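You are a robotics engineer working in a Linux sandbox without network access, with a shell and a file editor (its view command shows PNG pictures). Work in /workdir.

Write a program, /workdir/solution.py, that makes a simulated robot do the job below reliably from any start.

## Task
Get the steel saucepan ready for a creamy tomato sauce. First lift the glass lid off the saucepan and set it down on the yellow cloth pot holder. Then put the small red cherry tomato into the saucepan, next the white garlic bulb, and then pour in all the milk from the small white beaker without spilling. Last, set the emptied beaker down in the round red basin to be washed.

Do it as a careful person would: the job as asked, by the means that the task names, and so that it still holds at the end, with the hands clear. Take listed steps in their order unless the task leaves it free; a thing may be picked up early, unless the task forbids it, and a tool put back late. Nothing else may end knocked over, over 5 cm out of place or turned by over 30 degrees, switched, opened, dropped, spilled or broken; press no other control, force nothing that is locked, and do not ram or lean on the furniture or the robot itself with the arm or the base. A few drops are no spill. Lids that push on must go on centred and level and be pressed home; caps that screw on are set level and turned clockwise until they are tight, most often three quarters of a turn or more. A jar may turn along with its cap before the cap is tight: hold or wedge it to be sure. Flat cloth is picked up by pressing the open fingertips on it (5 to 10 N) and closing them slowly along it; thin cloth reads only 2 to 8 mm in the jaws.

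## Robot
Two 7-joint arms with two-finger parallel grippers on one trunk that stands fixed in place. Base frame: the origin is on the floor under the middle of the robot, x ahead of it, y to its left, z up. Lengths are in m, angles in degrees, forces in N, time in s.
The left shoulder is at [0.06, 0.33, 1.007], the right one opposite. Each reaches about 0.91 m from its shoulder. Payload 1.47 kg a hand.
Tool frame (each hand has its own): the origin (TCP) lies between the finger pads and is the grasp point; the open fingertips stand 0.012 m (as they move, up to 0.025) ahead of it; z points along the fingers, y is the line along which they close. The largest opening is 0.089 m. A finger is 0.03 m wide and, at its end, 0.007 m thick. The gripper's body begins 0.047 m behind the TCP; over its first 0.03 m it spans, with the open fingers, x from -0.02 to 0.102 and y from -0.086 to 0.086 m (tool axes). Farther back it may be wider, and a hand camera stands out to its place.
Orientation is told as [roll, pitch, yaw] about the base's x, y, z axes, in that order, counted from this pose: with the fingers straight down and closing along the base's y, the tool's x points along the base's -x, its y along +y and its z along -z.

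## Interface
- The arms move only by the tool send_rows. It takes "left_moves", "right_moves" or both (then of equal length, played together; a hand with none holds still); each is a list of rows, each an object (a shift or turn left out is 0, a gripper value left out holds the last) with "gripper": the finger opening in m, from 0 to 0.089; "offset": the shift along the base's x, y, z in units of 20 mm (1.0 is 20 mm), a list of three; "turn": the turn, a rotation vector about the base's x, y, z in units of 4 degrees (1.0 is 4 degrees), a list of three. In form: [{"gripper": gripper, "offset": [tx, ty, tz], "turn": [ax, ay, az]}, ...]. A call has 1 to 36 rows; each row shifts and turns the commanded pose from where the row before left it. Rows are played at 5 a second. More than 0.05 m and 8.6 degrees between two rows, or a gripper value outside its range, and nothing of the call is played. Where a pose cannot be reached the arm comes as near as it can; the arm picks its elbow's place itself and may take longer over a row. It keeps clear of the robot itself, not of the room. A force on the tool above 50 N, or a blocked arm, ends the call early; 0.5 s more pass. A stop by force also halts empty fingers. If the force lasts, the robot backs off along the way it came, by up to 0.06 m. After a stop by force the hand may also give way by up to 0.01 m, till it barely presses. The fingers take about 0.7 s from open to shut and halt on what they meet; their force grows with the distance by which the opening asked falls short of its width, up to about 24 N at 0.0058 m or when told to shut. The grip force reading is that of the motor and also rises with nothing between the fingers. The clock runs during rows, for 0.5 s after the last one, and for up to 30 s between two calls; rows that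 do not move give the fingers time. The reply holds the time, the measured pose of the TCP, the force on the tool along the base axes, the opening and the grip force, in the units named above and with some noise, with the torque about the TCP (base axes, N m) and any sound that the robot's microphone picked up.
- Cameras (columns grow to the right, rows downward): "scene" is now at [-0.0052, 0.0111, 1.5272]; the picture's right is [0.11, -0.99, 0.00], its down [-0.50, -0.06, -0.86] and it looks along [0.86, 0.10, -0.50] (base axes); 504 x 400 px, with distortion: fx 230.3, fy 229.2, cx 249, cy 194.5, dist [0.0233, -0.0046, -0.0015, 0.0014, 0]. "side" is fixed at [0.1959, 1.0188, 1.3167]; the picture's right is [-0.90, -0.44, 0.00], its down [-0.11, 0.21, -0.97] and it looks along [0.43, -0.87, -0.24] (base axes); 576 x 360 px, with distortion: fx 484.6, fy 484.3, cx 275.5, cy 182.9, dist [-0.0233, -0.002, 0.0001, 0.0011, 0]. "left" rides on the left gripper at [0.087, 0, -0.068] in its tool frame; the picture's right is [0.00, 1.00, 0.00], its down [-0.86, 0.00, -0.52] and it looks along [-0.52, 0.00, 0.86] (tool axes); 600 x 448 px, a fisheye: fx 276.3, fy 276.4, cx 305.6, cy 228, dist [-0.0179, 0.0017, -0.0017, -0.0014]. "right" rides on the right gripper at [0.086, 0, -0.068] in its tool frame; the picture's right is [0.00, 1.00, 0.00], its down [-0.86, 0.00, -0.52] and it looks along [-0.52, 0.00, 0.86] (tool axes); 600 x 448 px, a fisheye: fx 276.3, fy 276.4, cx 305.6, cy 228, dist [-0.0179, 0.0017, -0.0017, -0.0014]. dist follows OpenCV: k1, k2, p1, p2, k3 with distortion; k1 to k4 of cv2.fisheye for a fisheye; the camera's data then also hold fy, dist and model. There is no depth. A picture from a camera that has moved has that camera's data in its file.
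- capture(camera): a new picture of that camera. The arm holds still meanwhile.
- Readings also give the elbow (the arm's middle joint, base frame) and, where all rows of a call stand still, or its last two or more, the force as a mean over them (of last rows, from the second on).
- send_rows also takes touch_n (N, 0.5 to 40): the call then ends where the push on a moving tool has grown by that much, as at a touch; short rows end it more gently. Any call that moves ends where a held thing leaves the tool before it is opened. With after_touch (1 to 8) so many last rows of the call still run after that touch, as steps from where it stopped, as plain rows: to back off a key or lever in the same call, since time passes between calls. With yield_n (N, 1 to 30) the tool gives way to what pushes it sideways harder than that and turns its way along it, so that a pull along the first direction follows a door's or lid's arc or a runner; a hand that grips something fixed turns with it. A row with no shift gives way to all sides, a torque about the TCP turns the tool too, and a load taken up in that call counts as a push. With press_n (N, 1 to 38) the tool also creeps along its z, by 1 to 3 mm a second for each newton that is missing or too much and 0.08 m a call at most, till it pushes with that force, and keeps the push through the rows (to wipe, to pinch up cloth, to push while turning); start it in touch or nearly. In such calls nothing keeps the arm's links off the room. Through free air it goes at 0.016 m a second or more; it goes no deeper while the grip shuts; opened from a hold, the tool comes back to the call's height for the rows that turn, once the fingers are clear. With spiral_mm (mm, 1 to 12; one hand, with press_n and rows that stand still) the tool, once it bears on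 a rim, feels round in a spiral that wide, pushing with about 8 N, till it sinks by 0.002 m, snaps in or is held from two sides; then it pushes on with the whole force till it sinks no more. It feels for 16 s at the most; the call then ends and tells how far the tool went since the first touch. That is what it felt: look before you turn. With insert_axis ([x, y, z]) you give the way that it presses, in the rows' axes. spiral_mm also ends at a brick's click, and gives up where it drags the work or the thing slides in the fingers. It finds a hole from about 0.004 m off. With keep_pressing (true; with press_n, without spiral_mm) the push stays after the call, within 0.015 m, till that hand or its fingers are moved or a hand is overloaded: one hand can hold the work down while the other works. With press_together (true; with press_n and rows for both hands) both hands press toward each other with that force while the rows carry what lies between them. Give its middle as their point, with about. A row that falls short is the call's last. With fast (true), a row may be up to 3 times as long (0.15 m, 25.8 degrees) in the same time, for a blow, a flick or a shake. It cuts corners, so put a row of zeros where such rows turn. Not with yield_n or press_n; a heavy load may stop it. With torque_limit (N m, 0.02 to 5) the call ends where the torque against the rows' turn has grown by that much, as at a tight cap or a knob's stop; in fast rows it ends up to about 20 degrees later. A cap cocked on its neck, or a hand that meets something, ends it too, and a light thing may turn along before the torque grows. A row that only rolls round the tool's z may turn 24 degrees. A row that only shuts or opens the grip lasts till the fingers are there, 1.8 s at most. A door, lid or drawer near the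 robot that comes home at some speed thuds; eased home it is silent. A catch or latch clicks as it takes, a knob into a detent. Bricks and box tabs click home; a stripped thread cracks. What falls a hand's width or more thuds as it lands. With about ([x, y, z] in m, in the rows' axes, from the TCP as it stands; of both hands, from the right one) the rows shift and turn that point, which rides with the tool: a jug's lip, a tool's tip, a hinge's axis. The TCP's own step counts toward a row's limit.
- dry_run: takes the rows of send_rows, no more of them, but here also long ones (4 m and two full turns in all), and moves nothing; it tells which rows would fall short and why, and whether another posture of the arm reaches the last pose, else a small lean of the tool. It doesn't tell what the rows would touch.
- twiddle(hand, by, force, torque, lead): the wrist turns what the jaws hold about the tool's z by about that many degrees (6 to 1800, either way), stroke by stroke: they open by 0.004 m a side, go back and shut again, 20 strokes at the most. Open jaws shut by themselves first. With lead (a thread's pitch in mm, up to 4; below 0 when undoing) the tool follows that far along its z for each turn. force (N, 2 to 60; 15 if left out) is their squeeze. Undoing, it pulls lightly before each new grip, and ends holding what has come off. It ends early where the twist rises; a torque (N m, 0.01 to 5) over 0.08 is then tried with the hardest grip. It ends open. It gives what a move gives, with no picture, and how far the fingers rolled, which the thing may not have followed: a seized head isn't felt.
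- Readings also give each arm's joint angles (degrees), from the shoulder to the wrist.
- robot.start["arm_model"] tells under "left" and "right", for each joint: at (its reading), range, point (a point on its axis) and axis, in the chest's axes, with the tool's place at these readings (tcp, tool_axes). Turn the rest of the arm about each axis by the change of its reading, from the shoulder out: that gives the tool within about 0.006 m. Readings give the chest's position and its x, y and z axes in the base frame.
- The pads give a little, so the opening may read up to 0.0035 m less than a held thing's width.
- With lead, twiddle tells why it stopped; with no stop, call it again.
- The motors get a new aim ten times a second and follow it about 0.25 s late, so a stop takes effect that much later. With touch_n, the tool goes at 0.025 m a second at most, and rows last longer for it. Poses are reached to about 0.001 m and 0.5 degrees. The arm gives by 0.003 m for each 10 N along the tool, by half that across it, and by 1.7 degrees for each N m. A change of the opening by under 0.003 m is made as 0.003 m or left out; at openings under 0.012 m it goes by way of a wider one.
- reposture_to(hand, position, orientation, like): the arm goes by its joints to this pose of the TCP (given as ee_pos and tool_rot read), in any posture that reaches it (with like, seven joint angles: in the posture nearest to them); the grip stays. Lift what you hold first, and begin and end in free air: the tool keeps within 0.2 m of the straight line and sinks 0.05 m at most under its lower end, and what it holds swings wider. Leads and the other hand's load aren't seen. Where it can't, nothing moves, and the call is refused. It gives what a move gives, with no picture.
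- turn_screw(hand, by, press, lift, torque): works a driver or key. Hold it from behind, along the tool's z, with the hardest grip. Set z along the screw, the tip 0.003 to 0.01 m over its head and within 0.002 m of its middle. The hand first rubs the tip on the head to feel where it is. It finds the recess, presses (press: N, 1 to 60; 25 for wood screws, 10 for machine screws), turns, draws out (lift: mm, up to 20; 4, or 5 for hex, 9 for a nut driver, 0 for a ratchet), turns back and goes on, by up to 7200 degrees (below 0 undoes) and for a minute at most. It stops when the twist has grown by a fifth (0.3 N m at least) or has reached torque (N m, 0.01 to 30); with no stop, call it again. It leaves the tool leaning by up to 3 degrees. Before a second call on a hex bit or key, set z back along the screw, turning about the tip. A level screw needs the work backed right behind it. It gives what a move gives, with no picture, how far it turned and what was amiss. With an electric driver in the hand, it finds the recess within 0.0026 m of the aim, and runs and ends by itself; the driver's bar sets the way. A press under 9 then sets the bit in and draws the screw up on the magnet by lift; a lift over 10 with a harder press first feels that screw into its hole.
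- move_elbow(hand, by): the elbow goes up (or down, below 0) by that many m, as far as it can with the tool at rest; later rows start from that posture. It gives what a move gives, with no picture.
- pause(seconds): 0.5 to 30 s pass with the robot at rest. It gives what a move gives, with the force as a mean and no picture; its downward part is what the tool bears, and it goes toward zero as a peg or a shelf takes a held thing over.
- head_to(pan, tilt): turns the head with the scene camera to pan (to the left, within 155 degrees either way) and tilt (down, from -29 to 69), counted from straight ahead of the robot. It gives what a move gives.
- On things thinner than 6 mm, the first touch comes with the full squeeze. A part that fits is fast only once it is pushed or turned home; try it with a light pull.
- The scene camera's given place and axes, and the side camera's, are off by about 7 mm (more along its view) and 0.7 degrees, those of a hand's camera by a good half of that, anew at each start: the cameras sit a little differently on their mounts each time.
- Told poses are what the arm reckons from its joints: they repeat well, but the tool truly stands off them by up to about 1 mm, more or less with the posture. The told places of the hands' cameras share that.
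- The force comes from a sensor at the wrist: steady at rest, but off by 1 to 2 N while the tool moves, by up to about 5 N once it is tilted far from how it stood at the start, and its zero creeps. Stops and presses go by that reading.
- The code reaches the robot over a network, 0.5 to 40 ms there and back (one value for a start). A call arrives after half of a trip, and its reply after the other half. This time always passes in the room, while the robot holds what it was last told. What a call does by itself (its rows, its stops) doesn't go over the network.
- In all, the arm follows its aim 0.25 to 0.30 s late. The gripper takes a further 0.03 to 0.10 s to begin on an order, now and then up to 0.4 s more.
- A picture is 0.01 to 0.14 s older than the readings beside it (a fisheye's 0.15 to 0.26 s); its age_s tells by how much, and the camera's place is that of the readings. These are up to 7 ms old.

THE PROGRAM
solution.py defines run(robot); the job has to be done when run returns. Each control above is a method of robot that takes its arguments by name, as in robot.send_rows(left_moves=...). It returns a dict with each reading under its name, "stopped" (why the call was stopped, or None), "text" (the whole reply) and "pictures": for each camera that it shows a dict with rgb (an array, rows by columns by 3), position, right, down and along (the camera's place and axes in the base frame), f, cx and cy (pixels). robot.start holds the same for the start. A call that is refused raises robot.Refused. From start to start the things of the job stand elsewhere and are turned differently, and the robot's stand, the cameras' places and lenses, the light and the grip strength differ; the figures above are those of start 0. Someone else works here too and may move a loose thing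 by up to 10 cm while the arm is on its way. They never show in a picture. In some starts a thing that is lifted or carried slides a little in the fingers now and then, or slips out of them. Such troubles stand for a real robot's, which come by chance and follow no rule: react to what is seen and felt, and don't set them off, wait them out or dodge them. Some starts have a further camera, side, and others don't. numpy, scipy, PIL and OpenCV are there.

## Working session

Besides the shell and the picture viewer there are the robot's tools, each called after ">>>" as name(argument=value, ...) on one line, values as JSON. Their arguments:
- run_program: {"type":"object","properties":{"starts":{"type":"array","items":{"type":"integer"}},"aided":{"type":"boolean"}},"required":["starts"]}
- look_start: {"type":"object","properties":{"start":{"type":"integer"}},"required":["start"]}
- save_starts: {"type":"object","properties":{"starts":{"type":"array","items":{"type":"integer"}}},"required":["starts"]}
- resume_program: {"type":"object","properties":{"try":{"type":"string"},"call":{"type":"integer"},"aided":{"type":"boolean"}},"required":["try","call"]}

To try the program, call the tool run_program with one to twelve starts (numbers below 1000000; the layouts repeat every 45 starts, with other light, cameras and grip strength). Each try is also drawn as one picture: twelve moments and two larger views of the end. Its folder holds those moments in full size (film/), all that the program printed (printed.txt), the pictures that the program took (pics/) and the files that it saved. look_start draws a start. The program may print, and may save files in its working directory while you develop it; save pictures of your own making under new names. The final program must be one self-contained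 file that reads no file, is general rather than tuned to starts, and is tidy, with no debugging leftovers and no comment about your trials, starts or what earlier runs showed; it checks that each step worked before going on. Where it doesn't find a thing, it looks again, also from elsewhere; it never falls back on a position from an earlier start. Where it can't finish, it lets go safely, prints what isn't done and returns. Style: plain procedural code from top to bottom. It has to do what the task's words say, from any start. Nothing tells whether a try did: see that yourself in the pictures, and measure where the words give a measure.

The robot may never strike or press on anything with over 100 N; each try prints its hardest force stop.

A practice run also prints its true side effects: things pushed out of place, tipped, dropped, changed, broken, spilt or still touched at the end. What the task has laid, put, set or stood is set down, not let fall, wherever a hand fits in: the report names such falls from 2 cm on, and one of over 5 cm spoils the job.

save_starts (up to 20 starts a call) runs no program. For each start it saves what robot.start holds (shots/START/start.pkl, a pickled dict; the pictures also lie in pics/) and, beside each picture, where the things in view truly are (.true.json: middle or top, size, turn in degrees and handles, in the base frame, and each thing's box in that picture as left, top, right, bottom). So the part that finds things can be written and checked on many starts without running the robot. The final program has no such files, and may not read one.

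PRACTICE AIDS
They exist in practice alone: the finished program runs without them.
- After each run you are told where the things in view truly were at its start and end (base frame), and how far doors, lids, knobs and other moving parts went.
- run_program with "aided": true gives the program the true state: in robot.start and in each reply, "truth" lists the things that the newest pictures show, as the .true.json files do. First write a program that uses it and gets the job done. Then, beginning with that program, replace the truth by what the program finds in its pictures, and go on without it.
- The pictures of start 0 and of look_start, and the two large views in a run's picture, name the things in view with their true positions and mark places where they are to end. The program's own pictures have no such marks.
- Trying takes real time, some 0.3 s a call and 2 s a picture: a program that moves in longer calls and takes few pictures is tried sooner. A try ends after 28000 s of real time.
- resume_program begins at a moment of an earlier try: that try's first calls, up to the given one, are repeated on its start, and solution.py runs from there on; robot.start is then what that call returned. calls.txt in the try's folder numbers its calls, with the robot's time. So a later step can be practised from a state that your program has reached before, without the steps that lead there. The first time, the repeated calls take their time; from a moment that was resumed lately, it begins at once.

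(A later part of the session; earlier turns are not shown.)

```bash
cd /workdir && cat dev/p1_head.py dev/p2_arm.py
```

```text
"""Get the saucepan ready: lid onto the pot holder, tomato and garlic into the pan,
milk poured in, beaker into the basin.

All that is known of the robot and the counter lives in one dict, `cell`. A place is
the middle of a thing's foot in the base frame; a pose is (TCP, tool axes as columns);
a route is a list of poses. Lengths are in m, angles in degrees unless said otherwise.
"""
import functools
import itertools

import cv2
import numpy as np
from scipy.spatial.transform import Rotation

UP = np.array([0.0, 0.0, 1.0])
FINGERS_DOWN = np.diag([-1.0, 1.0, -1.0])
OTHER = {"left": "right", "right": "left"}
OPEN = 0.089
HAND_CAMERA = np.array([0.087, 0.0, -0.068])

# The kitchen: the counter's height, thickness and depth, and the wall shelf above it.
COUNTER = 0.90
SLAB = 0.04
COUNTER_DEPTH = 0.60
SHELF_UNDERSIDE = 1.41
SHELF_SETBACK = 0.17

# Where the hands survey the counter from: (hand, distance to the left, distance in from the edge).
STATIONS = [("left", 0.13, -0.03), ("right", -0.2, -0.03), ("right", 0.0, -0.03), ("right", -0.4, 0.0),
            ("left", -0.05, 0.0), ("left", 0.35, 0.0), ("left", 0.15, 0.1), ("right", -0.15, 0.1)]
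STATION_HEIGHT = 0.29

# The job's steps as (thing, goal); the beaker is emptied into the pan on its way.
STEPS = [("lid", "cloth"), ("tomato", "pan"), ("garlic", "pan"), ("beaker", "basin")]

# The things of the job, each after those that it may stand on or be hidden by.
THINGS = ("basin", "pan", "lid", "cloth", "beaker", "tomato", "garlic")

# Round things as (radius, height) lines, and half the thickness of those lines.
BODY = {
    "pan": ([(0.080, 0.010), (0.082, 0.094), (0.087, 0.095)], 0.002),
    "basin": ([(0.075, 0.005), (0.128, 0.070)], 0.002),
    "beaker": ([(0.028, 0.002), (0.033, 0.070), (0.036, 0.083), (0.0, 0.083)], 0.002),
    "lid": ([(0.076, 0.005), (0.085, 0.012), (0.04, 0.027), (0.0, 0.031), (0.0, 0.054), (0.015, 0.054)], 0.005),
    "garlic": ([(0.006, 0.022), (0.0, 0.029)], 0.022),
    "tomato": ([(0.001, 0.013), (0.0, 0.014)], 0.014),
}

# Circles (radius, height) that show as edges in a picture.
RIMS = {
    "pan": [(0.081, 0.090), (0.088, 0.093)],
    "basin": [(0.1315, 0.071)],
    "beaker": [(0.035, 0.085), (0.0408, 0.085)],
    "lid": [(0.079, 0.011), (0.0895, 0.011), (0.02, 0.054)],
}

# Height above the counter at which a thing comes to rest in or on another.
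FLOOR = {"counter": 0.0, "pan": 0.003, "basin": 0.004, "cloth": 0.010}
LID_ON_PAN = 0.086
PAN_RIM = 0.097
BEAKER_RIM = (0.036, 0.085)
CLOTH = np.array([0.198, 0.1, 0.008])
FIRST_LIFT = 0.025
POUR_TILT = 110
POUR_POSES = 16
LAST_BIT = 0.012  # the end of each set-down, made by touch

# How each thing is held: the height gripped, its width there, the opening on the way in, how far
# the fingertips reach below that height, how far from the pads' lower edge it sits, the room kept
# under it in case it slides, the height it travels at, and the tool pitches in order of liking.
GRIP = {
    "lid": dict(height=0.052, width=0.040, opening=0.075, drop=0.0145, edge=0.010, slack=0.012, travel=0.132,
                pitches=(45, 38, 55, 31, 25)),
    "tomato": dict(height=0.013, width=0.028, opening=0.055, drop=0.011, edge=0.015, slack=0.0, travel=0.12,
                   pitches=(90, 83, 76)),
    "garlic": dict(height=0.022, width=0.056, opening=0.082, drop=0.011, edge=0.015, slack=0.0, travel=0.12,
                   pitches=(83, 90, 76, 69)),
    "beaker": dict(height=0.052, width=0.073, opening=OPEN, drop=0.016, edge=0.015, slack=0.012, travel=0.147,
                   pitches=(39, 35, 31, 27)),
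}
FROM_THE_SIDE = ("lid", "beaker")


class Stuck(Exception):
    """A step of the job cannot be completed."""


class Setback(Stuck):
    """An attempt has failed, and another may be made."""

# ---------------------------------------------------------------- the arms' geometry

def turn_matrix(vector):
    return cv2.Rodrigues(vector)[0]


def turn_between(a, b):
    """The rotation vector (radians) that takes axes a to axes b."""
    return cv2.Rodrigues(b @ a.T)[0].ravel()


def heading(azimuth):
    return np.array([np.cos(np.radians(azimuth)), np.sin(np.radians(azimuth)), 0.0 * azimuth])


def bearing(vector):
    return np.degrees(np.arctan2(vector[1], vector[0]))


def apart(a, b):
    """Distance of two places as seen from above."""
    return float(np.hypot(a[0] - b[0], a[1] - b[1]))


def aim(azimuth, pitch, roll=0.0):
    """Tool axes with the fingers pitched down by `pitch`; without roll the camera is on top."""
    first, second, third = np.radians([azimuth, 90 + pitch, 180 + roll])
    return turn_matrix(first * UP) @ turn_matrix(np.array([0.0, second, 0.0])) @ turn_matrix(third * UP)


def read_arm(start, hand):
    told = start["arm_model"][hand]
    chest, axes = np.array(start["chest position"]), np.array(start["chest axes"])
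    joint_axes = np.array(told["axis"]) @ axes
    return dict(at=np.radians(told["at"]), range=np.radians(told["range"]),
                points=chest + np.array(told["point"]) @ axes,
                axes=joint_axes / np.linalg.norm(joint_axes, axis=1, keepdims=True),
                tcp=chest + np.array(told["tcp"]) @ axes,
                tool=Rotation.from_matrix((np.array(told["tool_axes"]) @ axes).T).as_matrix())


def forward(arm, joints):
    """The tool's pose, and a point on and the direction of each joint's axis."""
    turn, shift, points, axes = np.eye(3), np.zeros(3), [], []
    for point, axis, angle in zip(arm["points"], arm["axes"], joints - arm["at"]):
        points.append(turn @ point + shift)
        axes.append(turn @ axis)
        turn = turn @ turn_matrix(axis * angle)
        shift = points[-1] - turn @ point
    return (turn @ arm["tcp"] + shift, turn @ arm["tool"]), np.array(points), np.array(axes)


def inverse(arm, joints, pose):
    """Joint angles (radians) for a pose by the least motion from `joints`, or None."""
    for _ in range(25):
        (tcp, tool), points, axes = forward(arm, joints)
        error = np.concatenate([pose[0] - tcp, turn_between(tool, pose[1])])
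        if np.abs(error).max() < 5e-4:
            return joints
        jacobian = np.vstack([np.cross(axes, tcp - points).T, axes.T])
        step = jacobian.T @ np.linalg.solve(jacobian @ jacobian.T + 1e-4 * np.eye(6), error)
        joints = joints + step * min(1.0, 0.4 / np.abs(step).max())
    return None


def within_stretch(arm, pose):
    """Whether the wrist, which circles the tool's axis, can be near enough to the shoulder."""
    shoulder = (arm["points"][0] - pose[0]) @ pose[1]
    return np.hypot(np.hypot(shoulder[0], shoulder[1]) - 0.076, shoulder[2] + 0.247) < 0.645


def posture(arm, pose):
    """The posture for a pose with the elbow up and the wrist not flipped over, or None."""
    wrist = pose[0] - 0.25 * pose[1][:, 2] - arm["points"][0]
    swing = np.radians(bearing(wrist + 0.1 * (pose[0] - arm["points"][0]))) * arm["axes"][0][2]
    for lean, bend in (0.0, 0.7), (-0.6, 1.3), (0.5, 0.3):
        joints = inverse(arm, np.array([swing, lean, 0.0, 1.9, 0.0, bend, 0.0]), pose)
        if joints is None or abs(joints[4]) < 1.9:
            return joints
    return None


def blend(a, b, share):
    """The pose that share of the way from pose a to pose b."""
    return a[0] + share * (b[0] - a[0]), turn_matrix(share * turn_between(a[1], b[1])) @ a[1]


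def steps_between(a, b, metres, degrees):
    turn = np.degrees(np.linalg.norm(turn_between(a[1], b[1])))
    return int(np.ceil(max(np.linalg.norm(b[0] - a[0]) / metres, turn / degrees, 1)))


def shifted(pose, shift):
    return pose[0] + shift, pose[1]


def fingertips(opening):
    """How far ahead of the TCP the fingertips stand."""
    return np.interp(opening, [0.0, 0.03, 0.056, 0.075, OPEN], [0.025, 0.024, 0.021, 0.0165, 0.012])


def chain(corners, spacing):
    corners = np.array(corners, float)
    return np.vstack([np.linspace(a, b, int(np.linalg.norm(b - a) / spacing) + 2)
                      for a, b in zip(corners, corners[1:])])


def tool_balls(opening):
    """The gripper as balls (x, y, z, radius) in the tool frame."""
    tip, pad = fingertips(opening), opening / 2
    knuckle = [np.interp(opening, [0.03, 0.056, OPEN], v) for v in ([0.065, 0.075, 0.086], [-0.048, -0.055, -0.07])]
    finger = chain([(0.012, pad + 0.004, tip - 0.003, 0.003), (0.012, pad + 0.010, tip - 0.015, 0.003),
                    (0.012, pad + 0.014, tip - 0.045, 0.003), (0.005, knuckle[0] - 0.003, knuckle[1], 0.003),
                    (0.005, 0.05, knuckle[1] - 0.04, 0.003)], 0.009)
    palm = chain([(0.017, 0.0, -0.055, 0.008), (0.017, 0.043, -0.055, 0.008), (0.022, 0.03, -0.15, 0.014)], 0.014)
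    quarter = np.vstack([finger, palm])
    middle = chain([(0.095, 0, -0.08, 0.019), (0.02, 0, -0.13, 0.016), (0, 0, -0.17, 0.042), (0, 0, -0.26, 0.045)], 0.02)
    housing = chain([(-0.05, -0.008, -0.086, 0.009), (-0.05, -0.008, -0.114, 0.009),
                     (-0.05, 0.008, -0.114, 0.009), (-0.05, 0.008, -0.086, 0.009)], 0.01)
    return np.vstack([quarter * (x, y, 1, 1) for x in (1, -1) for y in (1, -1)] + [middle, housing])


def thing_balls(name, grip_point, grip_axes):
    """A held thing as balls in the tool frame; `grip_axes` are the tool's when it stood upright."""
    line, thickness = BODY[name]
    rings = [heading(angle) * radius + UP * (height - GRIP[name]["height"])
             for radius, height in chain(line, 0.015) for angle in np.linspace(0, 360, int(radius * 350) + 2)[1:]]
    return np.c_[np.array(rings) @ grip_axes + grip_point, np.full(len(rings), thickness)]


def placed(balls, pose):
    return np.column_stack([balls[:, :3] @ pose[1].T + pose[0], balls[:, 3]])


def link_balls(points, axes):
    """The forearm and wrist as balls in the base frame."""
    forearm = points[3] + np.outer([0, 0.2, 0.4, 0.6, 0.8], points[5] - points[3])
    centres = np.vstack([forearm, points[5] + np.outer([-0.03, 0.03], axes[5]), points[6]])
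    return np.column_stack([centres, np.full(len(centres), 0.048)])


def inset(cell, points):
    """How far in from the counter's front edge these points lie."""
    return np.asarray(points)[..., :3] @ cell["inward"] - cell["edge"]


def gap_to_things(cell, balls, skip=()):
    """The least distance between these balls and the things on the counter, up to 0.08."""
    least = 0.08
    for name, place in cell["places"].items():
        if name in skip or name not in BODY:
            continue
        line, thickness = np.array(BODY[name][0]), BODY[name][1]
        flat = np.hypot(balls[:, 0] - place[0], balls[:, 1] - place[1]) + 1j * (balls[:, 2] - place[2])
        near = np.maximum(flat.real - line[:, 0].max(), flat.imag - line[:, 1].max()) < least + thickness + balls[:, 3]
        if near.any():
            corners = line[:, :1] + 1j * line[:, 1:]
            offsets, sides = flat[near] - corners[:-1], np.diff(corners, axis=0)
            gaps = np.abs(offsets - np.clip((offsets / sides).real, 0, 1) * sides) - balls[near, 3]
            least = min(least, gaps.min() - thickness)
    return least


def gap_to_room(cell, balls):
    """The least distance between these balls and the counter or the shelf."""
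    depth, height = inset(cell, balls), balls[:, 2]
    to_counter = np.hypot(np.maximum(-depth, 0), np.maximum(height - COUNTER, 0))
    to_shelf = np.hypot(np.maximum(SHELF_SETBACK - depth, 0), np.maximum(SHELF_UNDERSIDE - height, 0))
    return (np.minimum(to_counter, to_shelf) - balls[:, 3]).min()


def crowding(gap):
    """The cost of a gap between the hand, or its load, and a thing."""
    return np.inf if gap < 0.002 else max(0, 0.022 - gap) / 0.005


def strain(cell, hand, joints, balls, skip=()):
    """The cost of a posture: zero with room to spare, infinite at a limit or a collision."""
    arm = cell["arms"][hand]
    if joints is None:
        return np.inf
    pose, points, axes = forward(arm, joints)
    links = link_balls(points, axes)
    to_limit = np.degrees(np.minimum(joints - arm["range"][:, 0], arm["range"][:, 1] - joints).min())
    bend = np.degrees(joints[3])
    link_gap = min(gap_to_room(cell, links), gap_to_things(cell, links, skip))
    if to_limit < 5 or bend < 40 or link_gap < 0.008:
        return np.inf
    # Near a singular posture the arm trembles enough to slop the milk.
    steadiness = np.linalg.svd(np.hstack([np.cross(axes, pose[0] - points) / 0.3, axes]), compute_uv=False)[-1]
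    return (max(0, 20 - to_limit) / 10 + max(0, 65 - bend) / 20 + max(0, 0.03 - link_gap) / 0.01
            + (max(0, 0.22 - steadiness) / 0.055) ** 2 + crowding(gap_to_things(cell, placed(balls, pose), skip)))


def rehearse(cell, hand, joints, route, balls, skip=(), limit=np.inf):
    """The worst strain along a route, from `joints` if given; infinite once it reaches `limit`."""
    arm = cell["arms"][hand]
    if crowding(gap_to_things(cell, placed(balls, route[-1]), skip)) >= limit:
        return np.inf
    if not all(within_stretch(arm, pose) for pose in route):
        return np.inf
    joints = posture(arm, route[0]) if joints is None else joints
    worst = strain(cell, hand, joints, balls, skip)
    if worst >= limit:
        return np.inf
    for a, b in zip([forward(arm, joints)[0]] + route, route):
        count = steps_between(a, b, 0.02, 10)
        for step in range(1, count + 1):
            joints = inverse(arm, joints, blend(a, b, step / count))
            worst = max(worst, strain(cell, hand, joints, balls, skip))
            if worst >= limit:
                return np.inf
    return worst


# ---------------------------------------------------------------- moving the arms

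def tool_pose(cell, hand):
    turn = Rotation.from_euler("xyz", cell["now"][hand + "_tool_rot"], degrees=True)
    return np.array(cell["now"][hand + "_ee_pos"]), turn.as_matrix() @ FINGERS_DOWN


def joint_angles(cell, hand):
    return np.radians(cell["now"][hand + "_joint angles"])


def width(cell, hand):
    return cell["now"][hand + "_width"]


def rows_through(poses):
    return [{"offset": ((b[0] - a[0]) / 0.02).tolist(), "turn": (np.degrees(turn_between(a[1], b[1])) / 4).tolist()}
            for a, b in zip(poses, poses[1:])]


def play(cell, hand, rows, **options):
    """Send rows; tell whether all of them were played."""
    for first in range(0, len(rows), 36):
        cell["now"] = cell["robot"].send_rows(**{hand + "_moves": rows[first:first + 36]}, **options)
        if cell["now"]["stopped"]:
            return False
    return True


def move(cell, hand, goal, pace=1.0, **options):
    """Go straight to a pose, easing in and out; tell whether the tool got there."""
    start = tool_pose(cell, hand)
    count = steps_between(start, goal, 0.022 * pace, 4.5 * pace) + 1
    count = max(min(count, 36), steps_between(start, goal, 0.03, 5.3))
    shares = (1 - np.cos(np.linspace(0, np.pi, count + 1))) / 2
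    played = play(cell, hand, rows_through([blend(start, goal, share) for share in shares]), **options)
    return played and steps_between(tool_pose(cell, hand), goal, 0.008, 4) == 1


def creep(cell, hand, shift, force):
    """Move slowly until the tool bears on something; tell whether it did."""
    count = int(np.ceil(np.linalg.norm(shift) / 0.0015))
    return not play(cell, hand, [{"offset": (shift / count / 0.02).tolist()}] * count, touch_n=force)


def set_opening(cell, hand, opening):
    """Bring the fingers to an opening in small steps."""
    count = int(abs(opening - width(cell, hand)) / 0.012) + 1
    values = np.linspace(width(cell, hand), opening, count + 1)[1:]
    play(cell, hand, [{"gripper": float(np.clip(value, 0, OPEN))} for value in values] + [{}] * 2)


def weigh(cell, hand):
    """The load on the hand in N, with the sensor's offset still in it."""
    cell["now"] = cell["robot"].pause(seconds=1.0)
    return -cell["now"][hand + "_force"][2]


def swing_is_free(cell, hand, start, end):
    balls = tool_balls(OPEN)
    for share in np.linspace(0, 1, 25)[2:]:
        pose, points, axes = forward(cell["arms"][hand], start + share * (end - start))
        everything = np.vstack([placed(balls, pose), link_balls(points, axes)])
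        if min(gap_to_room(cell, everything), gap_to_things(cell, everything)) < 0.008:
            return False
    return True


def swing_by_joints(cell, hand, end, leg_size):
    """Go to a posture in short legs, so that the arm keeps to the way that was checked; tell whether it got there."""
    start = joint_angles(cell, hand)
    legs = int(np.abs(end - start)[:6].max() / np.radians(leg_size)) + 1
    for joints in np.linspace(start, end, legs + 1)[1:]:
        tcp, tool = forward(cell["arms"][hand], joints)[0]
        angles = Rotation.from_matrix(tool @ FINGERS_DOWN).as_euler("xyz", degrees=True)
        try:
            cell["now"] = cell["robot"].reposture_to(hand=hand, position=tcp.tolist(), orientation=angles.tolist(),
                                                     like=np.degrees(joints).tolist())
        except cell["robot"].Refused:
            return False
        if cell["now"]["stopped"]:
            raise Setback(f"the {hand} arm was stopped: {cell['now']['stopped']}")
    return True


def swing(cell, hand, pose):
    """Take the empty hand to a pose in the elbow-up posture, lifting it on the way if need be."""
    end = posture(cell["arms"][hand], pose)
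    for lift, leg_size in itertools.product((0.0, 0.1, 0.2, 0.35, 0.5), (50, 15)):
        start, raised = joint_angles(cell, hand), np.array([0, lift, 0, 0, 0, 0, 0])
        way = [start, start - raised, end - raised, end] if lift else [start, end]
        if (all(swing_is_free(cell, hand, a, b) for a, b in zip(way, way[1:]))
                and all(swing_by_joints(cell, hand, joints, leg_size) for joints in way[1:])):
            return
    raise Setback(f"the {hand} arm has no free way")


def park(cell, hand):
    """Fold the arm out to its own side, clear of the counter and of the head's view."""
    if hand in cell["parked"]:
        return
    azimuth = bearing(cell["inward"]) + (65 if hand == "left" else -65)
    shoulder = cell["arms"][hand]["points"][0]
    swing(cell, hand, (shoulder + 0.34 * heading(azimuth) + 0.17 * UP, aim(azimuth, 70)))
    cell["parked"].add(hand)


def bring(cell, hand, pose):
    """Park the other arm and bring this one out."""
    park(cell, OTHER[hand])
    cell["parked"].discard(hand)
    swing(cell, hand, pose)
```

```bash
cd /workdir && cat dev/p3_see.py
```

```text
# ---------------------------------------------------------------- reading pictures

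def project(view, points):
    """Where points of the base frame lie in a picture, as column + 1j * row."""
    axes = np.array([view["right"], view["down"], view["along"]], np.float32)
    x, y, z = np.moveaxis((points - view["position"]).astype(np.float32) @ axes.T, -1, 0)
    k, radius = np.float32(view["dist"]), np.hypot(x, y) + np.float32(1e-9)
    spread = np.arctan2(radius, z) if view["model"] == "fisheye" else np.minimum(radius / np.maximum(z, 1e-3), 2)
    scale = spread * (1 + spread ** 2 * (k[0] + k[1] * spread ** 2)) / radius
    return view["f"] * scale * x + view["cx"] + 1j * (view["fy"] * scale * y + view["cy"])


def view_of(picture):
    """A picture with the layers that the search reads.

    Brightness and colours are on a log scale, so that their steps do not depend on the light; "tint" tells
    white from the greenish counter. "edge" is complex: an edge's strength, and twice its direction. "clear"
    marks the usable pixels, and "enough" is the share of a shape that has to lie on them to count in full."""
    logs = np.log(cv2.GaussianBlur(picture["rgb"].astype(np.float32), (0, 0), 0.9) + 10)
    red, blue = (cv2.GaussianBlur(logs[..., channel] - logs[..., 1], (0, 0), 1.0) for channel in (0, 2))
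    light, red, blue = (layer - np.median(layer) for layer in (logs.mean(axis=2), red, blue))
    slopes = [cv2.Sobel(layer, cv2.CV_32F, 1, 0) + 1j * cv2.Sobel(layer, cv2.CV_32F, 0, 1)
              for layer in (light, red, blue)]
    edge = sum(slope ** 2 for slope in slopes) / (sum(abs(slope) ** 2 for slope in slopes) + 0.2 ** 2)
    rows, columns = light.shape
    clear = cv2.circle(np.zeros_like(light), (columns // 2, rows // 2), columns // 2 - 8, 1, -1)
    clear[[0, -1]] = 0
    return dict(picture, light=light, red=red, yellow=-blue, navy=blue - red, tint=red + blue,
                edge=edge, clear=clear, enough=1.0)


def blank_out(view, points, margin=10):
    """Leave the part of the picture that these points span out of account."""
    pixels = project(view, points)
    hull = cv2.convexHull(np.column_stack([pixels.real, pixels.imag]).astype(np.int32))
    cv2.fillConvexPoly(view["clear"], hull, 0)
    cv2.polylines(view["clear"], [hull], True, 0, margin)


def blank_out_hand(view, pose, opening):
    pad, tip = opening / 2, fingertips(opening)
    finger = (-0.015, 0.015), (pad, pad + 0.009), (tip, tip - 0.04)
    knuckle = (-0.015, 0.015), (pad - 0.005, pad + 0.03), (tip - 0.035, tip - 0.07)
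    palm = (-0.02, 0.022), (0.0, 0.045), (-0.047, -0.07)
    for box, side in itertools.product((finger, knuckle, palm), (1, -1)):
        blank_out(view, np.array(list(itertools.product(*box))) * (1, side, 1) @ pose[1].T + pose[0])


def blank_out_thing(view, name, foot):
    """Blank out a thing; of the glass lid only the rim and the knob."""
    def rings(line):
        return np.array([circles(foot[None] + height * UP, radius)[0] for radius, height in line])

    line, thickness = BODY[name]
    if name == "lid":
        rim = rings([(0.074, 0.0), (0.078, 0.014), (0.09, 0.011)])
        for first in range(24):
            blank_out(view, rim[:, first:first + 2].reshape(-1, 3), 3)
        line = line[-1:]
    corners = [(radius + thickness, height + rise * thickness) for radius, height in line for rise in (-0.5, 0.5)]
    blank_out(view, rings(corners).reshape(-1, 3))


def read(layer, pixels):
    rows = np.clip(pixels.imag + 0.5, 0, layer.shape[0] - 1).astype(np.int32)
    columns = np.clip(pixels.real + 0.5, 0, layer.shape[1] - 1).astype(np.int32)
    return layer[rows, columns]


def mean_in_view(view, values, clear):
    return (values * clear).mean(axis=-1) / np.maximum(clear.mean(axis=-1), view["enough"])


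def edge_matches(view, lines):
    """For each stretch of these lines, how well the picture's edge follows it (-1 to 1) and whether it is in view."""
    pixels = project(view, lines)
    middles, ways = (pixels[..., 1:] + pixels[..., :-1]) / 2, np.diff(pixels) + np.float32(1e-6)
    return -(read(view["edge"], middles) * ways.conj() / ways).real, read(view["clear"], middles)


def edge_along(view, lines):
    return mean_in_view(view, *edge_matches(view, lines))


def step_across(view, layer, inner, outer, full):
    """How much higher a layer is at inner points than at the outer ones beside them: 1 from `full` on."""
    inner, outer = project(view, inner), project(view, outer)
    steps = np.clip((read(view[layer], inner) - read(view[layer], outer)) / full, -1, 1)
    return mean_in_view(view, steps, read(view["clear"], inner) * read(view["clear"], outer))


def circles(centres, radius, count=24):
    return centres[:, None] + radius * heading(np.linspace(0, 360, count + 1)).T


def outlines(view, centres, radius):
    """The circles that balls around these centres show to the camera."""
    sight = centres - view["position"]
    across = np.cross(sight, view["down"])
    axes = np.stack([across, np.cross(sight, across)], axis=1)
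    axes /= np.linalg.norm(axes, axis=2, keepdims=True)
    return centres[:, None] + circles(np.zeros((1, 3)), radius)[..., :2] @ axes


def lattice(*ranges):
    return np.stack(np.meshgrid(*ranges), axis=-1).reshape(-1, len(ranges))


def climb(score, points, step, axes):
    """(score, point) of the best point, searching ever more finely along these axes around the best of `points`."""
    around = lattice(*[(-1, 0, 1)] * len(axes)) @ axes
    for keep in (40, 15, 5, 2):
        step /= 2
        points = (points[np.argsort(-score(points))[:keep], None] + step * around).reshape(-1, points.shape[1])
    scores = score(points)
    return scores.max(), points[scores.argmax()]


def rims_at(view, name, feet):
    return np.mean([edge_along(view, circles(feet + height * UP, radius, 40)) for radius, height in RIMS[name]], axis=0)


def likeness(view, name, feet):
    """How much the picture looks as if the thing stood at each of these places, up to 1."""
    def level_step(layer, height, inner, outer, full):
        return step_across(view, layer, circles(feet + height * UP, inner), circles(feet + height * UP, outer), full)

    if name == "cloth":
        face = lattice(np.linspace(-0.48, 0.48, 14), np.linspace(-0.46, 0.46, 7), [1]) * CLOTH
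        yellow = np.clip((view["yellow"] - 0.4) / 0.2, -1, 1) * view["clear"]
        turned = [face @ turn_matrix(np.radians(angle) * UP) for angle in range(0, 180, 6)]
        return 3 * np.max([read(yellow, project(view, feet[:, None] + spots)).mean(axis=1) for spots in turned], axis=0)
    if name == "tomato":
        inner, skin, outer = (outlines(view, feet + 0.013 * UP, radius) for radius in (0.01, 0.0148, 0.019))
        return 0.65 * step_across(view, "red", inner, outer, 0.45) + 0.35 * edge_along(view, skin)
    if name == "garlic":
        inner, *lobes, outer = (outlines(view, feet + 0.016 * UP, radius)
                                for radius in (0.021, 0.0245, 0.026, 0.0275, 0.029, 0.032))
        matches, clear = edge_matches(view, np.array(lobes))
        core = project(view, outlines(view, feet + 0.022 * UP, 0.015))
        pale = (abs(read(view["red"], core)) + abs(read(view["yellow"], core)) < 0.8).mean(axis=-1)
        bright = np.clip(read(view["light"], core).mean(axis=-1), -0.3, 0.3)
        return pale * (1.6 * mean_in_view(view, matches.max(axis=0), clear[-1]) + 0.4 * bright
                       + 0.65 * step_across(view, "tint", inner, outer, 0.07)) - 0.92
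    if name == "basin":
        return 0.5 * rims_at(view, name, feet) + 0.5 * level_step("red", 0.07, 0.124, 0.139, 0.45)
    if name == "beaker":
        return 0.8 * rims_at(view, name, feet) + 0.2 * level_step("light", 0.085, 0.038, 0.03, 0.15)
    return 1.15 * rims_at(view, name, feet)


def camera_error(view, pose, opening):
    """(score, shift in the tool frame) of a hand's camera against its told place, from where the fingers show."""
    pad, tip = opening / 2, fingertips(opening)
    finger = chain([(0.015, pad + 0.007, tip - 0.015), (0.015, pad + 0.007, tip), (0.015, pad + 0.002, tip),
                    (0.014, pad, tip - 0.001), (-0.014, pad, tip - 0.001), (-0.014, pad, tip - 0.025)], 0.002)
    fingers = np.array([finger, finger * (1, -1, 1)])
    return climb(lambda shifts: edge_along(view, (fingers - shifts[:, None, None]) @ pose[1].T + pose[0]).mean(axis=1),
                 lattice(*[np.linspace(-0.014, 0.014, 21)] * 3), 0.0014, np.eye(3))


# ---------------------------------------------------------------- finding things

def level_lines(lines, sides, height):
    """Points at these distances to the left along level lines, each given as (azimuth in radians, distance)."""
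    inward = heading(np.degrees(lines[:, 0])).T[:, None]
    return lines[:, 1, None, None] * inward + sides[:, None] * np.cross(UP, inward) + UP * height


def cabinet_line(view):
    """(score, line) where the counter's slab meets the blue cabinets."""
    def score(lines):
        points = level_lines(lines, np.linspace(-0.6, 0.6, 60), COUNTER - SLAB)
        return (step_across(view, "navy", points - 0.015 * UP, points + 0.015 * UP, 0.35) + edge_along(view, points)) / 2

    return climb(score, lattice(np.arange(-1.5, 1.5, 0.02), np.arange(0.3, 0.9, 0.01)), 0.02, np.eye(2))


def find_counter(cell):
    """Find the counter's front edge roughly with the head's camera, turning the head until it shows."""
    robot = cell["robot"]
    picture = robot.start["pictures"]["scene"]
    for pan in (0, 40, -40, 80, -80, None):
        score, (azimuth, cell["edge"]) = cabinet_line(view_of(picture))
        cell["inward"] = heading(np.degrees(azimuth))
        if score > 0.35:
            return
        if pan is not None:
            cell["now"] = robot.head_to(pan=pan, tilt=45)
            picture = robot.capture(camera="scene")["pictures"]["scene"]
    raise Stuck("the counter is not in sight")


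def refine_edge(cell, view):
    """Correct the counter's edge from a hand's view straight down on it."""
    sides = view["position"] @ np.cross(UP, cell["inward"]) + np.linspace(-0.35, 0.35, 60)
    near = lattice(np.arange(-0.05, 0.051, 0.004), np.arange(-0.045, 0.046, 0.002))
    score, line = climb(lambda lines: edge_along(view, level_lines(lines, sides, COUNTER)),
                        near + (np.radians(bearing(cell["inward"])), cell["edge"]), 0.003, np.eye(2))
    if score > 0.5:
        cell["inward"], cell["edge"] = heading(np.degrees(line[0])), line[1]


def on_counter(cell, depth, side):
    """The points of the counter that lie so far in from its edge and so far to the left."""
    return (np.multiply.outer(cell["edge"] + depth, cell["inward"])
            + np.multiply.outer(side, np.cross(UP, cell["inward"])) + UP * COUNTER)


def slant(view, name, feet):
    """How far from straight down the camera looks at a thing in these places, as a tangent."""
    sight = view["position"] - feet - UP * (RIMS[name][0][1] if name in RIMS else 0.0)
    return np.hypot(sight[..., 0], sight[..., 1]) / np.maximum(sight[..., 2], 1e-3)


def possible_places(cell, view, name, anywhere):
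    """Places in steep view where a thing may stand: near its last place, or anywhere on the counter."""
    step = 0.012 if name == "cloth" else 0.004
    if anywhere or name not in cell["places"]:
        feet = on_counter(cell, *lattice(np.arange(0, COUNTER_DEPTH, step), np.arange(-0.8, 0.8, step)).T)
    else:
        feet = cell["places"][name] * (1, 1, 0) + lattice(*[np.arange(-0.132, 0.133, step)] * 2, [COUNTER])
    for support in ("cloth", "basin", "pan"):
        if name in GRIP and support in cell["places"]:
            over = np.hypot(*(feet - cell["places"][support])[:, :2].T) < 0.08
            feet[over, 2] = COUNTER + (LID_ON_PAN if (name, support) == ("lid", "pan") else FLOOR[support])
    depth = inset(cell, feet)
    return feet[(slant(view, name, feet) < 1.27) & (depth > 0) & (depth < (0.48 if name == "basin" else 0.38))], step


def search(cell, view, name, anywhere):
    """(score, place) of the best match for a thing. Where it was before, it may be half hidden and a poorer match."""
    def score(feet):
        moved = np.hypot(*(feet - cell["places"].get(name, np.inf))[:, :2].T)
        credit = np.interp(moved, [0.0, 0.0149, 0.015, 0.12, 0.15], [0.17, 0.125, 0.0, 0.0, -0.05])
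        return likeness(dict(view, enough=np.where(moved < 0.015, 0.4, 0.8)), name, feet) + credit

    feet, step = possible_places(cell, view, name, anywhere)
    if len(feet):
        best, place = climb(score, feet, step, np.eye(3)[:2])
        if slant(view, name, place) < 1.15:
            return best, place
    return 0.0, None


def hand_view(cell, hand):
    """A new picture of a hand's camera, with the camera's place corrected."""
    view = view_of(cell["robot"].capture(camera=hand)["pictures"][hand])
    pose = tool_pose(cell, hand)
    if cell["cameras"][hand][0] < 0.75 and not cell["load"]:
        cell["cameras"][hand] = max(cell["cameras"][hand], camera_error(view, pose, width(cell, hand)),
                                    key=lambda pair: pair[0])
    return dict(view, position=view["position"] + pose[1] @ cell["cameras"][hand][1])


def look(cell, hand, lost=(), view=None):
    """Update the places from a hand's camera, searching the whole counter for lost things; return the names seen.

    A place is kept if it stems from a better view and this one agrees with it."""
    view, pose, load, seen = view or hand_view(cell, hand), tool_pose(cell, hand), cell["load"], set()
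    blank_out_hand(view, pose, width(cell, hand))
    if load:
        blank_out_thing(view, load["name"], foot_of(load, pose))
    for name in THINGS:
        if load and load["name"] == name:
            continue
        score, place = search(cell, view, name, name in lost)
        cell["doubts"][name] += 0.0002
        if score > 0.63 or (score > 0.5 and name in cell["places"] and apart(place, cell["places"][name]) < 0.015):
            seen.add(name)
            sight = view["position"] - place
            doubt = (0.01 if score > 0.75 else 0.02) * np.linalg.norm(sight) ** 3 / sight[2] ** 2
            if doubt < cell["doubts"][name] or apart(place, cell["places"][name]) > 0.003 + 2 * doubt:
                cell["places"][name], cell["doubts"][name] = place, doubt
            if name in ("lid", "beaker"):
                blank_out_thing(view, name, place)
    return seen


def is_hidden(cell, hand, name):
    """Whether another thing stands between a hand's camera and this one."""
    tcp, tool = tool_pose(cell, hand)
    ray = chain([tcp + tool @ HAND_CAMERA, cell["places"][name] + UP * GRIP[name]["height"]], 0.005)
    return gap_to_things(cell, np.column_stack([ray, np.zeros(len(ray))]), [name]) < 0.012


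def held_beaker(view, foot):
    """(score, place) of the beaker in the fingers, which were thought to hold it at `foot`."""
    feet = foot + lattice(*[np.arange(-0.012, 0.0121, 0.002)] * 2, np.arange(-0.034, 0.0101, 0.002))
    return climb(functools.partial(rims_at, view, "beaker"), feet, 0.002, np.eye(3))


def survey(cell, names):
    """Look down on the counter from one point after another until these things are seen; return those that are not."""
    lost = set(names)
    last_places = [cell["places"][name] for name in lost if name in cell["places"]]
    stations = [(hand, on_counter(cell, depth, side) + STATION_HEIGHT * UP) for hand, side, depth in STATIONS]
    stations.sort(key=lambda station: sum(apart(station[1], place) for place in last_places))
    for hand, spot in stations:
        pose = spot, aim((bearing(cell["inward"]) + outward(cell, hand, spot)) / 2, 50)
        if lost and rehearse(cell, hand, None, [pose], tool_balls(OPEN)) < 10:
            try:
                bring(cell, hand, pose)
            except Setback:
                continue
            set_opening(cell, hand, OPEN)
            view = hand_view(cell, hand)
            if not cell["places"]:
                refine_edge(cell, view)
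            lost -= look(cell, hand, lost, view)
    return lost


def find(cell, names, hand=None):
    """Bring the places of these things up to date, first from where a hand is, then from elsewhere."""
    lost = set(names) - (look(cell, hand) if hand else set())
    for name in survey(cell, lost):
        deep_in_pan = name in ("tomato", "garlic") and {name, "pan"} <= set(cell["places"]) and lies_in(cell, name, "pan")
        if not deep_in_pan:
            raise Stuck(f"the {name} is nowhere to be seen")
```

```bash
cd /workdir && cat dev/p4_plan.py
```

```text
# ---------------------------------------------------------------- choosing hands, grips and routes

def cheapest(options, judge):
    """Of (cost, option) pairs, the cheapest once judge(option, limit) is added; (inf, None) if none will do."""
    best = np.inf, None
    for cost, option in sorted(options, key=lambda pair: pair[0]):
        if cost >= best[0] - 0.2:
            break
        cost += judge(option, best[0] - cost)
        if cost < best[0]:
            best = cost, option
    return best


def outward(cell, hand, place):
    return bearing(place - cell["arms"][hand]["points"][0])


def grip_point(name, pitch):
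    """Where in the tool frame a thing is held, with the fingers as deep as its shape allows."""
    grip, angle = GRIP[name], np.radians(pitch)
    past = (grip["drop"] - grip["edge"] * np.cos(angle)) / np.sin(angle)
    return np.array([grip["edge"] - 0.015, 0.0, fingertips(grip["width"]) - past])


def holding_pose(name, place, point, axes):
    return place + UP * GRIP[name]["height"] - axes @ point, axes


def foot_of(load, pose):
    return pose[0] + pose[1] @ load["point"] - UP * GRIP[load["name"]]["height"]


def tool_turns(cell, hand, place, pitch, side):
    """(cost, tool axes) for holding a thing at a place: with the wrist bent to one side, or from above if that is 0."""
    azimuth = outward(cell, hand, place)
    if side:
        return [(abs(turn - 30) / 40, aim(azimuth + side * turn, pitch)) for turn in range(-10, 101, 10)]
    return [(abs(roll) / 90, aim(azimuth, pitch, roll)) for roll in range(-120, 121, 15)
            if abs(np.sin(np.radians(roll))) * (90 - pitch) < 11]


def hover_over(cell, hand, pose):
    """The pose from which a hand looks at a grip and comes down to it."""
    pull = pose[1][:, 2] * (1, 1, 0) * 0.05 + heading(outward(cell, hand, pose[0])) * 0.035
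    return pose[0] * (1, 1, 0) - pull + UP * max(pose[0][2] + 0.07, COUNTER + 0.16), pose[1]


def way_in(cell, hand, pose):
    return [hover_over(cell, hand, pose), shifted(pose, -0.05 * pose[1][:, 2]), pose]


def plan_pick(cell, name, place, hand, pitch, side):
    """(cost, route) for the open hand, from hovering down to the grip."""
    point, balls = grip_point(name, pitch), tool_balls(GRIP[name]["opening"])
    options = [(cost, way_in(cell, hand, holding_pose(name, place, point, axes)))
               for cost, axes in tool_turns(cell, hand, place, pitch, side)]
    return cheapest(options, lambda route, limit: rehearse(
        cell, hand, None, route + [shifted(route[-1], FIRST_LIFT * UP), route[0]], balls, [name], limit))


def load_of(name, hand, pitch, side, slide=0.0):
    """What is to be known of a thing that is held in this grip and has slid down in it by `slide`."""
    axes = aim(0, pitch)
    point = grip_point(name, pitch) - slide * axes[2]
    balls = np.vstack([tool_balls(GRIP[name]["width"] + 0.008), thing_balls(name, point, axes)])
    return dict(name=name, hand=hand, pitch=pitch, side=side, point=point, upright=axes[2], balls=balls,
                slide=slide, slack=GRIP[name]["slack"])


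def travel_height(name):
    return COUNTER + GRIP[name]["travel"]


def plan_lift(cell, load, joints):
    """(cost, route) that raises a load to where it passes over the other things."""
    name, hand = load["name"], load["hand"]
    pose = forward(cell["arms"][hand], joints)[0]
    rise = max(0, travel_height(name) - foot_of(load, pose)[2]) * UP
    back = -heading(outward(cell, hand, pose[0]))
    options = [(pull / 0.05, [shifted(pose, rise + pull * back)]) for pull in (0.0, 0.025, 0.05, 0.075)]
    return cheapest(options, lambda route, limit: rehearse(cell, hand, joints, route, load["balls"], [name], limit))


def spots_in(cell, hand, name, goal, place):
    """(cost, place) for the spots on or in a goal where a thing may be set down; the tomato leaves room for the garlic."""
    radii = {"cloth": (0.012,), "basin": (0.015, 0.03), "pan": (0.01, 0.02, 0.035, 0.045), "counter": ()}[goal]
    liked = 0.045 if (name, goal) == ("tomato", "pan") else 0.0
    azimuth = outward(cell, hand, place)
    shifts = [0 * UP] + [radius * heading(azimuth + turn) for radius in radii for turn in range(0, 360, 45)]
    return [(abs(np.linalg.norm(shift) - liked) / 0.012, (place + shift) * (1, 1, 0) + UP * (COUNTER + FLOOR[goal]))
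            for shift in shifts]


def plan_place(cell, load, goal, place, joints=None):
    """(cost, route) to where the goal is in view past the load, on over it and nearly down; from `joints` if given."""
    name, hand, options = load["name"], load["hand"], []
    pitches = [load["pitch"]] if load["side"] else [90, 83, 76, 69, 62]
    skip = [name, "tomato"] if goal == "pan" else [name]
    for (cost, spot), pitch in itertools.product(spots_in(cell, hand, name, goal, place), pitches):
        for turn_cost, axes in tool_turns(cell, hand, spot, pitch, load["side"]):
            near = holding_pose(name, spot + UP * LAST_BIT, load["point"], axes)
            above = holding_pose(name, spot + UP * (travel_height(name) - spot[2]), load["point"], axes)
            if within_stretch(cell["arms"][hand], above):
                tight = crowding(gap_to_things(cell, placed(load["balls"], shifted(near, -0.004 * UP)), skip))
                extra = turn_cost + abs(pitch - load["pitch"]) / 40 + 1.5 * tight
                if (name, goal) == ("garlic", "pan"):
                    extra += 15 * max(0, 1 - np.hypot(*((cell["places"]["tomato"] - spot) @ axes)[:2] / (0.05, 0.065)))
                route = [shifted(above, -0.08 * axes[:, 2] * (1, 1, 0)), above, near]
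                options.append((cost + extra, (tight, route)))

    def judge(option, limit):
        tight, route = option
        return max(0, rehearse(cell, hand, joints, route, load["balls"], skip, limit + tight) - tight)

    cost, option = cheapest(options, judge)
    return cost, option and option[1]


def pouring_pose(cell, load, balls, axes, offset):
    """The lowest pose with these axes in which the beaker's lip is over the pan, `offset` from its middle."""
    mouth = axes @ load["upright"]
    downhill = mouth * mouth[2] - UP
    rim_middle = axes @ load["point"] + mouth * (BEAKER_RIM[1] - GRIP["beaker"]["height"])
    lip = rim_middle + BEAKER_RIM[0] * downhill / np.linalg.norm(downhill)
    flow = mouth * (1, 1, 0) / np.hypot(mouth[0], mouth[1])
    pose = cell["places"]["pan"] - 0.008 * flow + offset + UP * (PAN_RIM + 0.012) - lip, axes
    while (gap := gap_to_things(cell, placed(balls, pose), ["beaker"])) < 0.02:
        pose = shifted(pose, (0.022 - gap) * UP)
    return pose


def plan_pour(cell, load, joints=None):
    """(cost, route) from upright beside the pan, with the pan in view, through the roll that turns the mouth down."""
    pan, hand = cell["places"]["pan"], load["hand"]
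    pitches = load["pitch"], min(load["pitch"], 64 - load["pitch"])
    sines, cosines = np.sin(np.radians(pitches)), np.cos(np.radians(pitches))
    full_roll = np.degrees(np.arccos((np.cos(np.radians(POUR_TILT)) - sines.prod()) / cosines.prod()))
    slid = load["point"] - GRIP["beaker"]["slack"] * load["upright"]
    balls = np.vstack([load["balls"], thing_balls("beaker", slid, aim(0, load["pitch"]))])
    options = [(abs(turn - 30) / 40 + short / 0.015, (outward(cell, hand, pan) + load["side"] * turn, sense, short))
               for turn in range(0, 91, 15) for sense in (1, -1) for short in (0.0, 0.015, 0.03)]

    def route_for(way, sense, short):
        poses = [pouring_pose(cell, load, balls, aim(way, pitch, sense * roll), -short * heading(way))
                 for pitch, roll in zip(np.linspace(*pitches, POUR_POSES), np.linspace(10, full_roll, POUR_POSES))]
        beside = pan * (1, 1, 0) - 0.06 * heading(way) + 0.085 * heading(way + 90 * sense) + travel_height("beaker") * UP
        return [holding_pose("beaker", beside, load["point"], aim(way, load["pitch"]))] + poses

    cost, option = cheapest(options, lambda option, limit: rehearse(
        cell, hand, joints, route_for(*option), load["balls"], ["beaker"], limit))
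    return cost, option and route_for(*option)


def free_spots(cell, name):
    """(cost, place) for bare spots of the counter among the other things."""
    along, spots = np.cross(UP, cell["inward"]), []
    sides = [place @ along for place in cell["places"].values()]
    body = thing_balls(name, UP * GRIP[name]["height"], np.eye(3))
    for depth, side in itertools.product(np.arange(0.045, 0.3, 0.02), np.arange(min(sides), max(sides), 0.02)):
        spot = (cell["edge"] + depth) * cell["inward"] + side * along + UP * COUNTER
        room = gap_to_things(cell, placed(body, (spot, np.eye(3))), [name])
        covered = any(apart(spot, cell["places"][other]) < 0.135 for other in ("cloth", "basin", "pan"))
        if room > 0.02 and not covered and inset(cell, body[:, :3] + spot).min() > 0.012:
            spots.append((max(0, 0.07 - room) / 0.012 + max(0, 0.1 - depth) / 0.025, spot))
    return spots


def stretch(cell, hand, place):
    """The cost of a place far from a hand's shoulder."""
    return max(0, apart(place, cell["arms"][hand]["points"][0]) - 0.64) / 0.03


def plan_transfer(cell, name, goal, failed=()):
    """(grip, None) for taking a thing to its goal, or (grip, spot) for leaving it where it can be taken on from.

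    A grip is (hand, pitch, side); those that have failed are liked less."""
    grips = [(0.4 * rank + 1.5 * failed.count((hand, pitch, side)), (hand, pitch, side))
             for hand in OTHER for rank, pitch in enumerate(GRIP[name]["pitches"])
             for side in ((1, -1) if name in FROM_THE_SIDE else (0,))]
    here = cell["places"][name]

    @functools.cache
    def finishing(grip):
        load = load_of(name, *grip)
        cost = plan_place(cell, load, goal, cell["places"][goal])[0]
        return min(cost, 15) + plan_pour(cell, load)[0] if name == "beaker" and not cell["poured"] else cost

    def best_grip(start, then):
        def judge(grip, limit):
            cost = plan_pick(cell, name, start, *grip)[0]
            return cost + then(grip) if cost < limit else np.inf
        return cheapest(grips, judge)

    def first_leg(spot):
        return best_grip(here, lambda grip: plan_place(cell, load_of(name, *grip), "counter", spot)[0])

    def both_legs(spot, limit):
        cost = best_grip(spot, finishing)[0]
        return cost + first_leg(spot)[0] if cost < limit else np.inf

    cost, grip = best_grip(here, finishing)
    if cost > 11:
        spots = [(price + sum(stretch(cell, hand, spot) for hand in OTHER), spot) for price, spot in free_spots(cell, name)]
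        relay_cost, spot = cheapest(sorted(spots, key=lambda pair: pair[0])[:12], both_legs)
        if relay_cost + 4 < cost:
            return first_leg(spot)[1], spot
    if grip is None:
        raise Stuck(f"no hand can take the {name} to the {goal}")
    return grip, None
```

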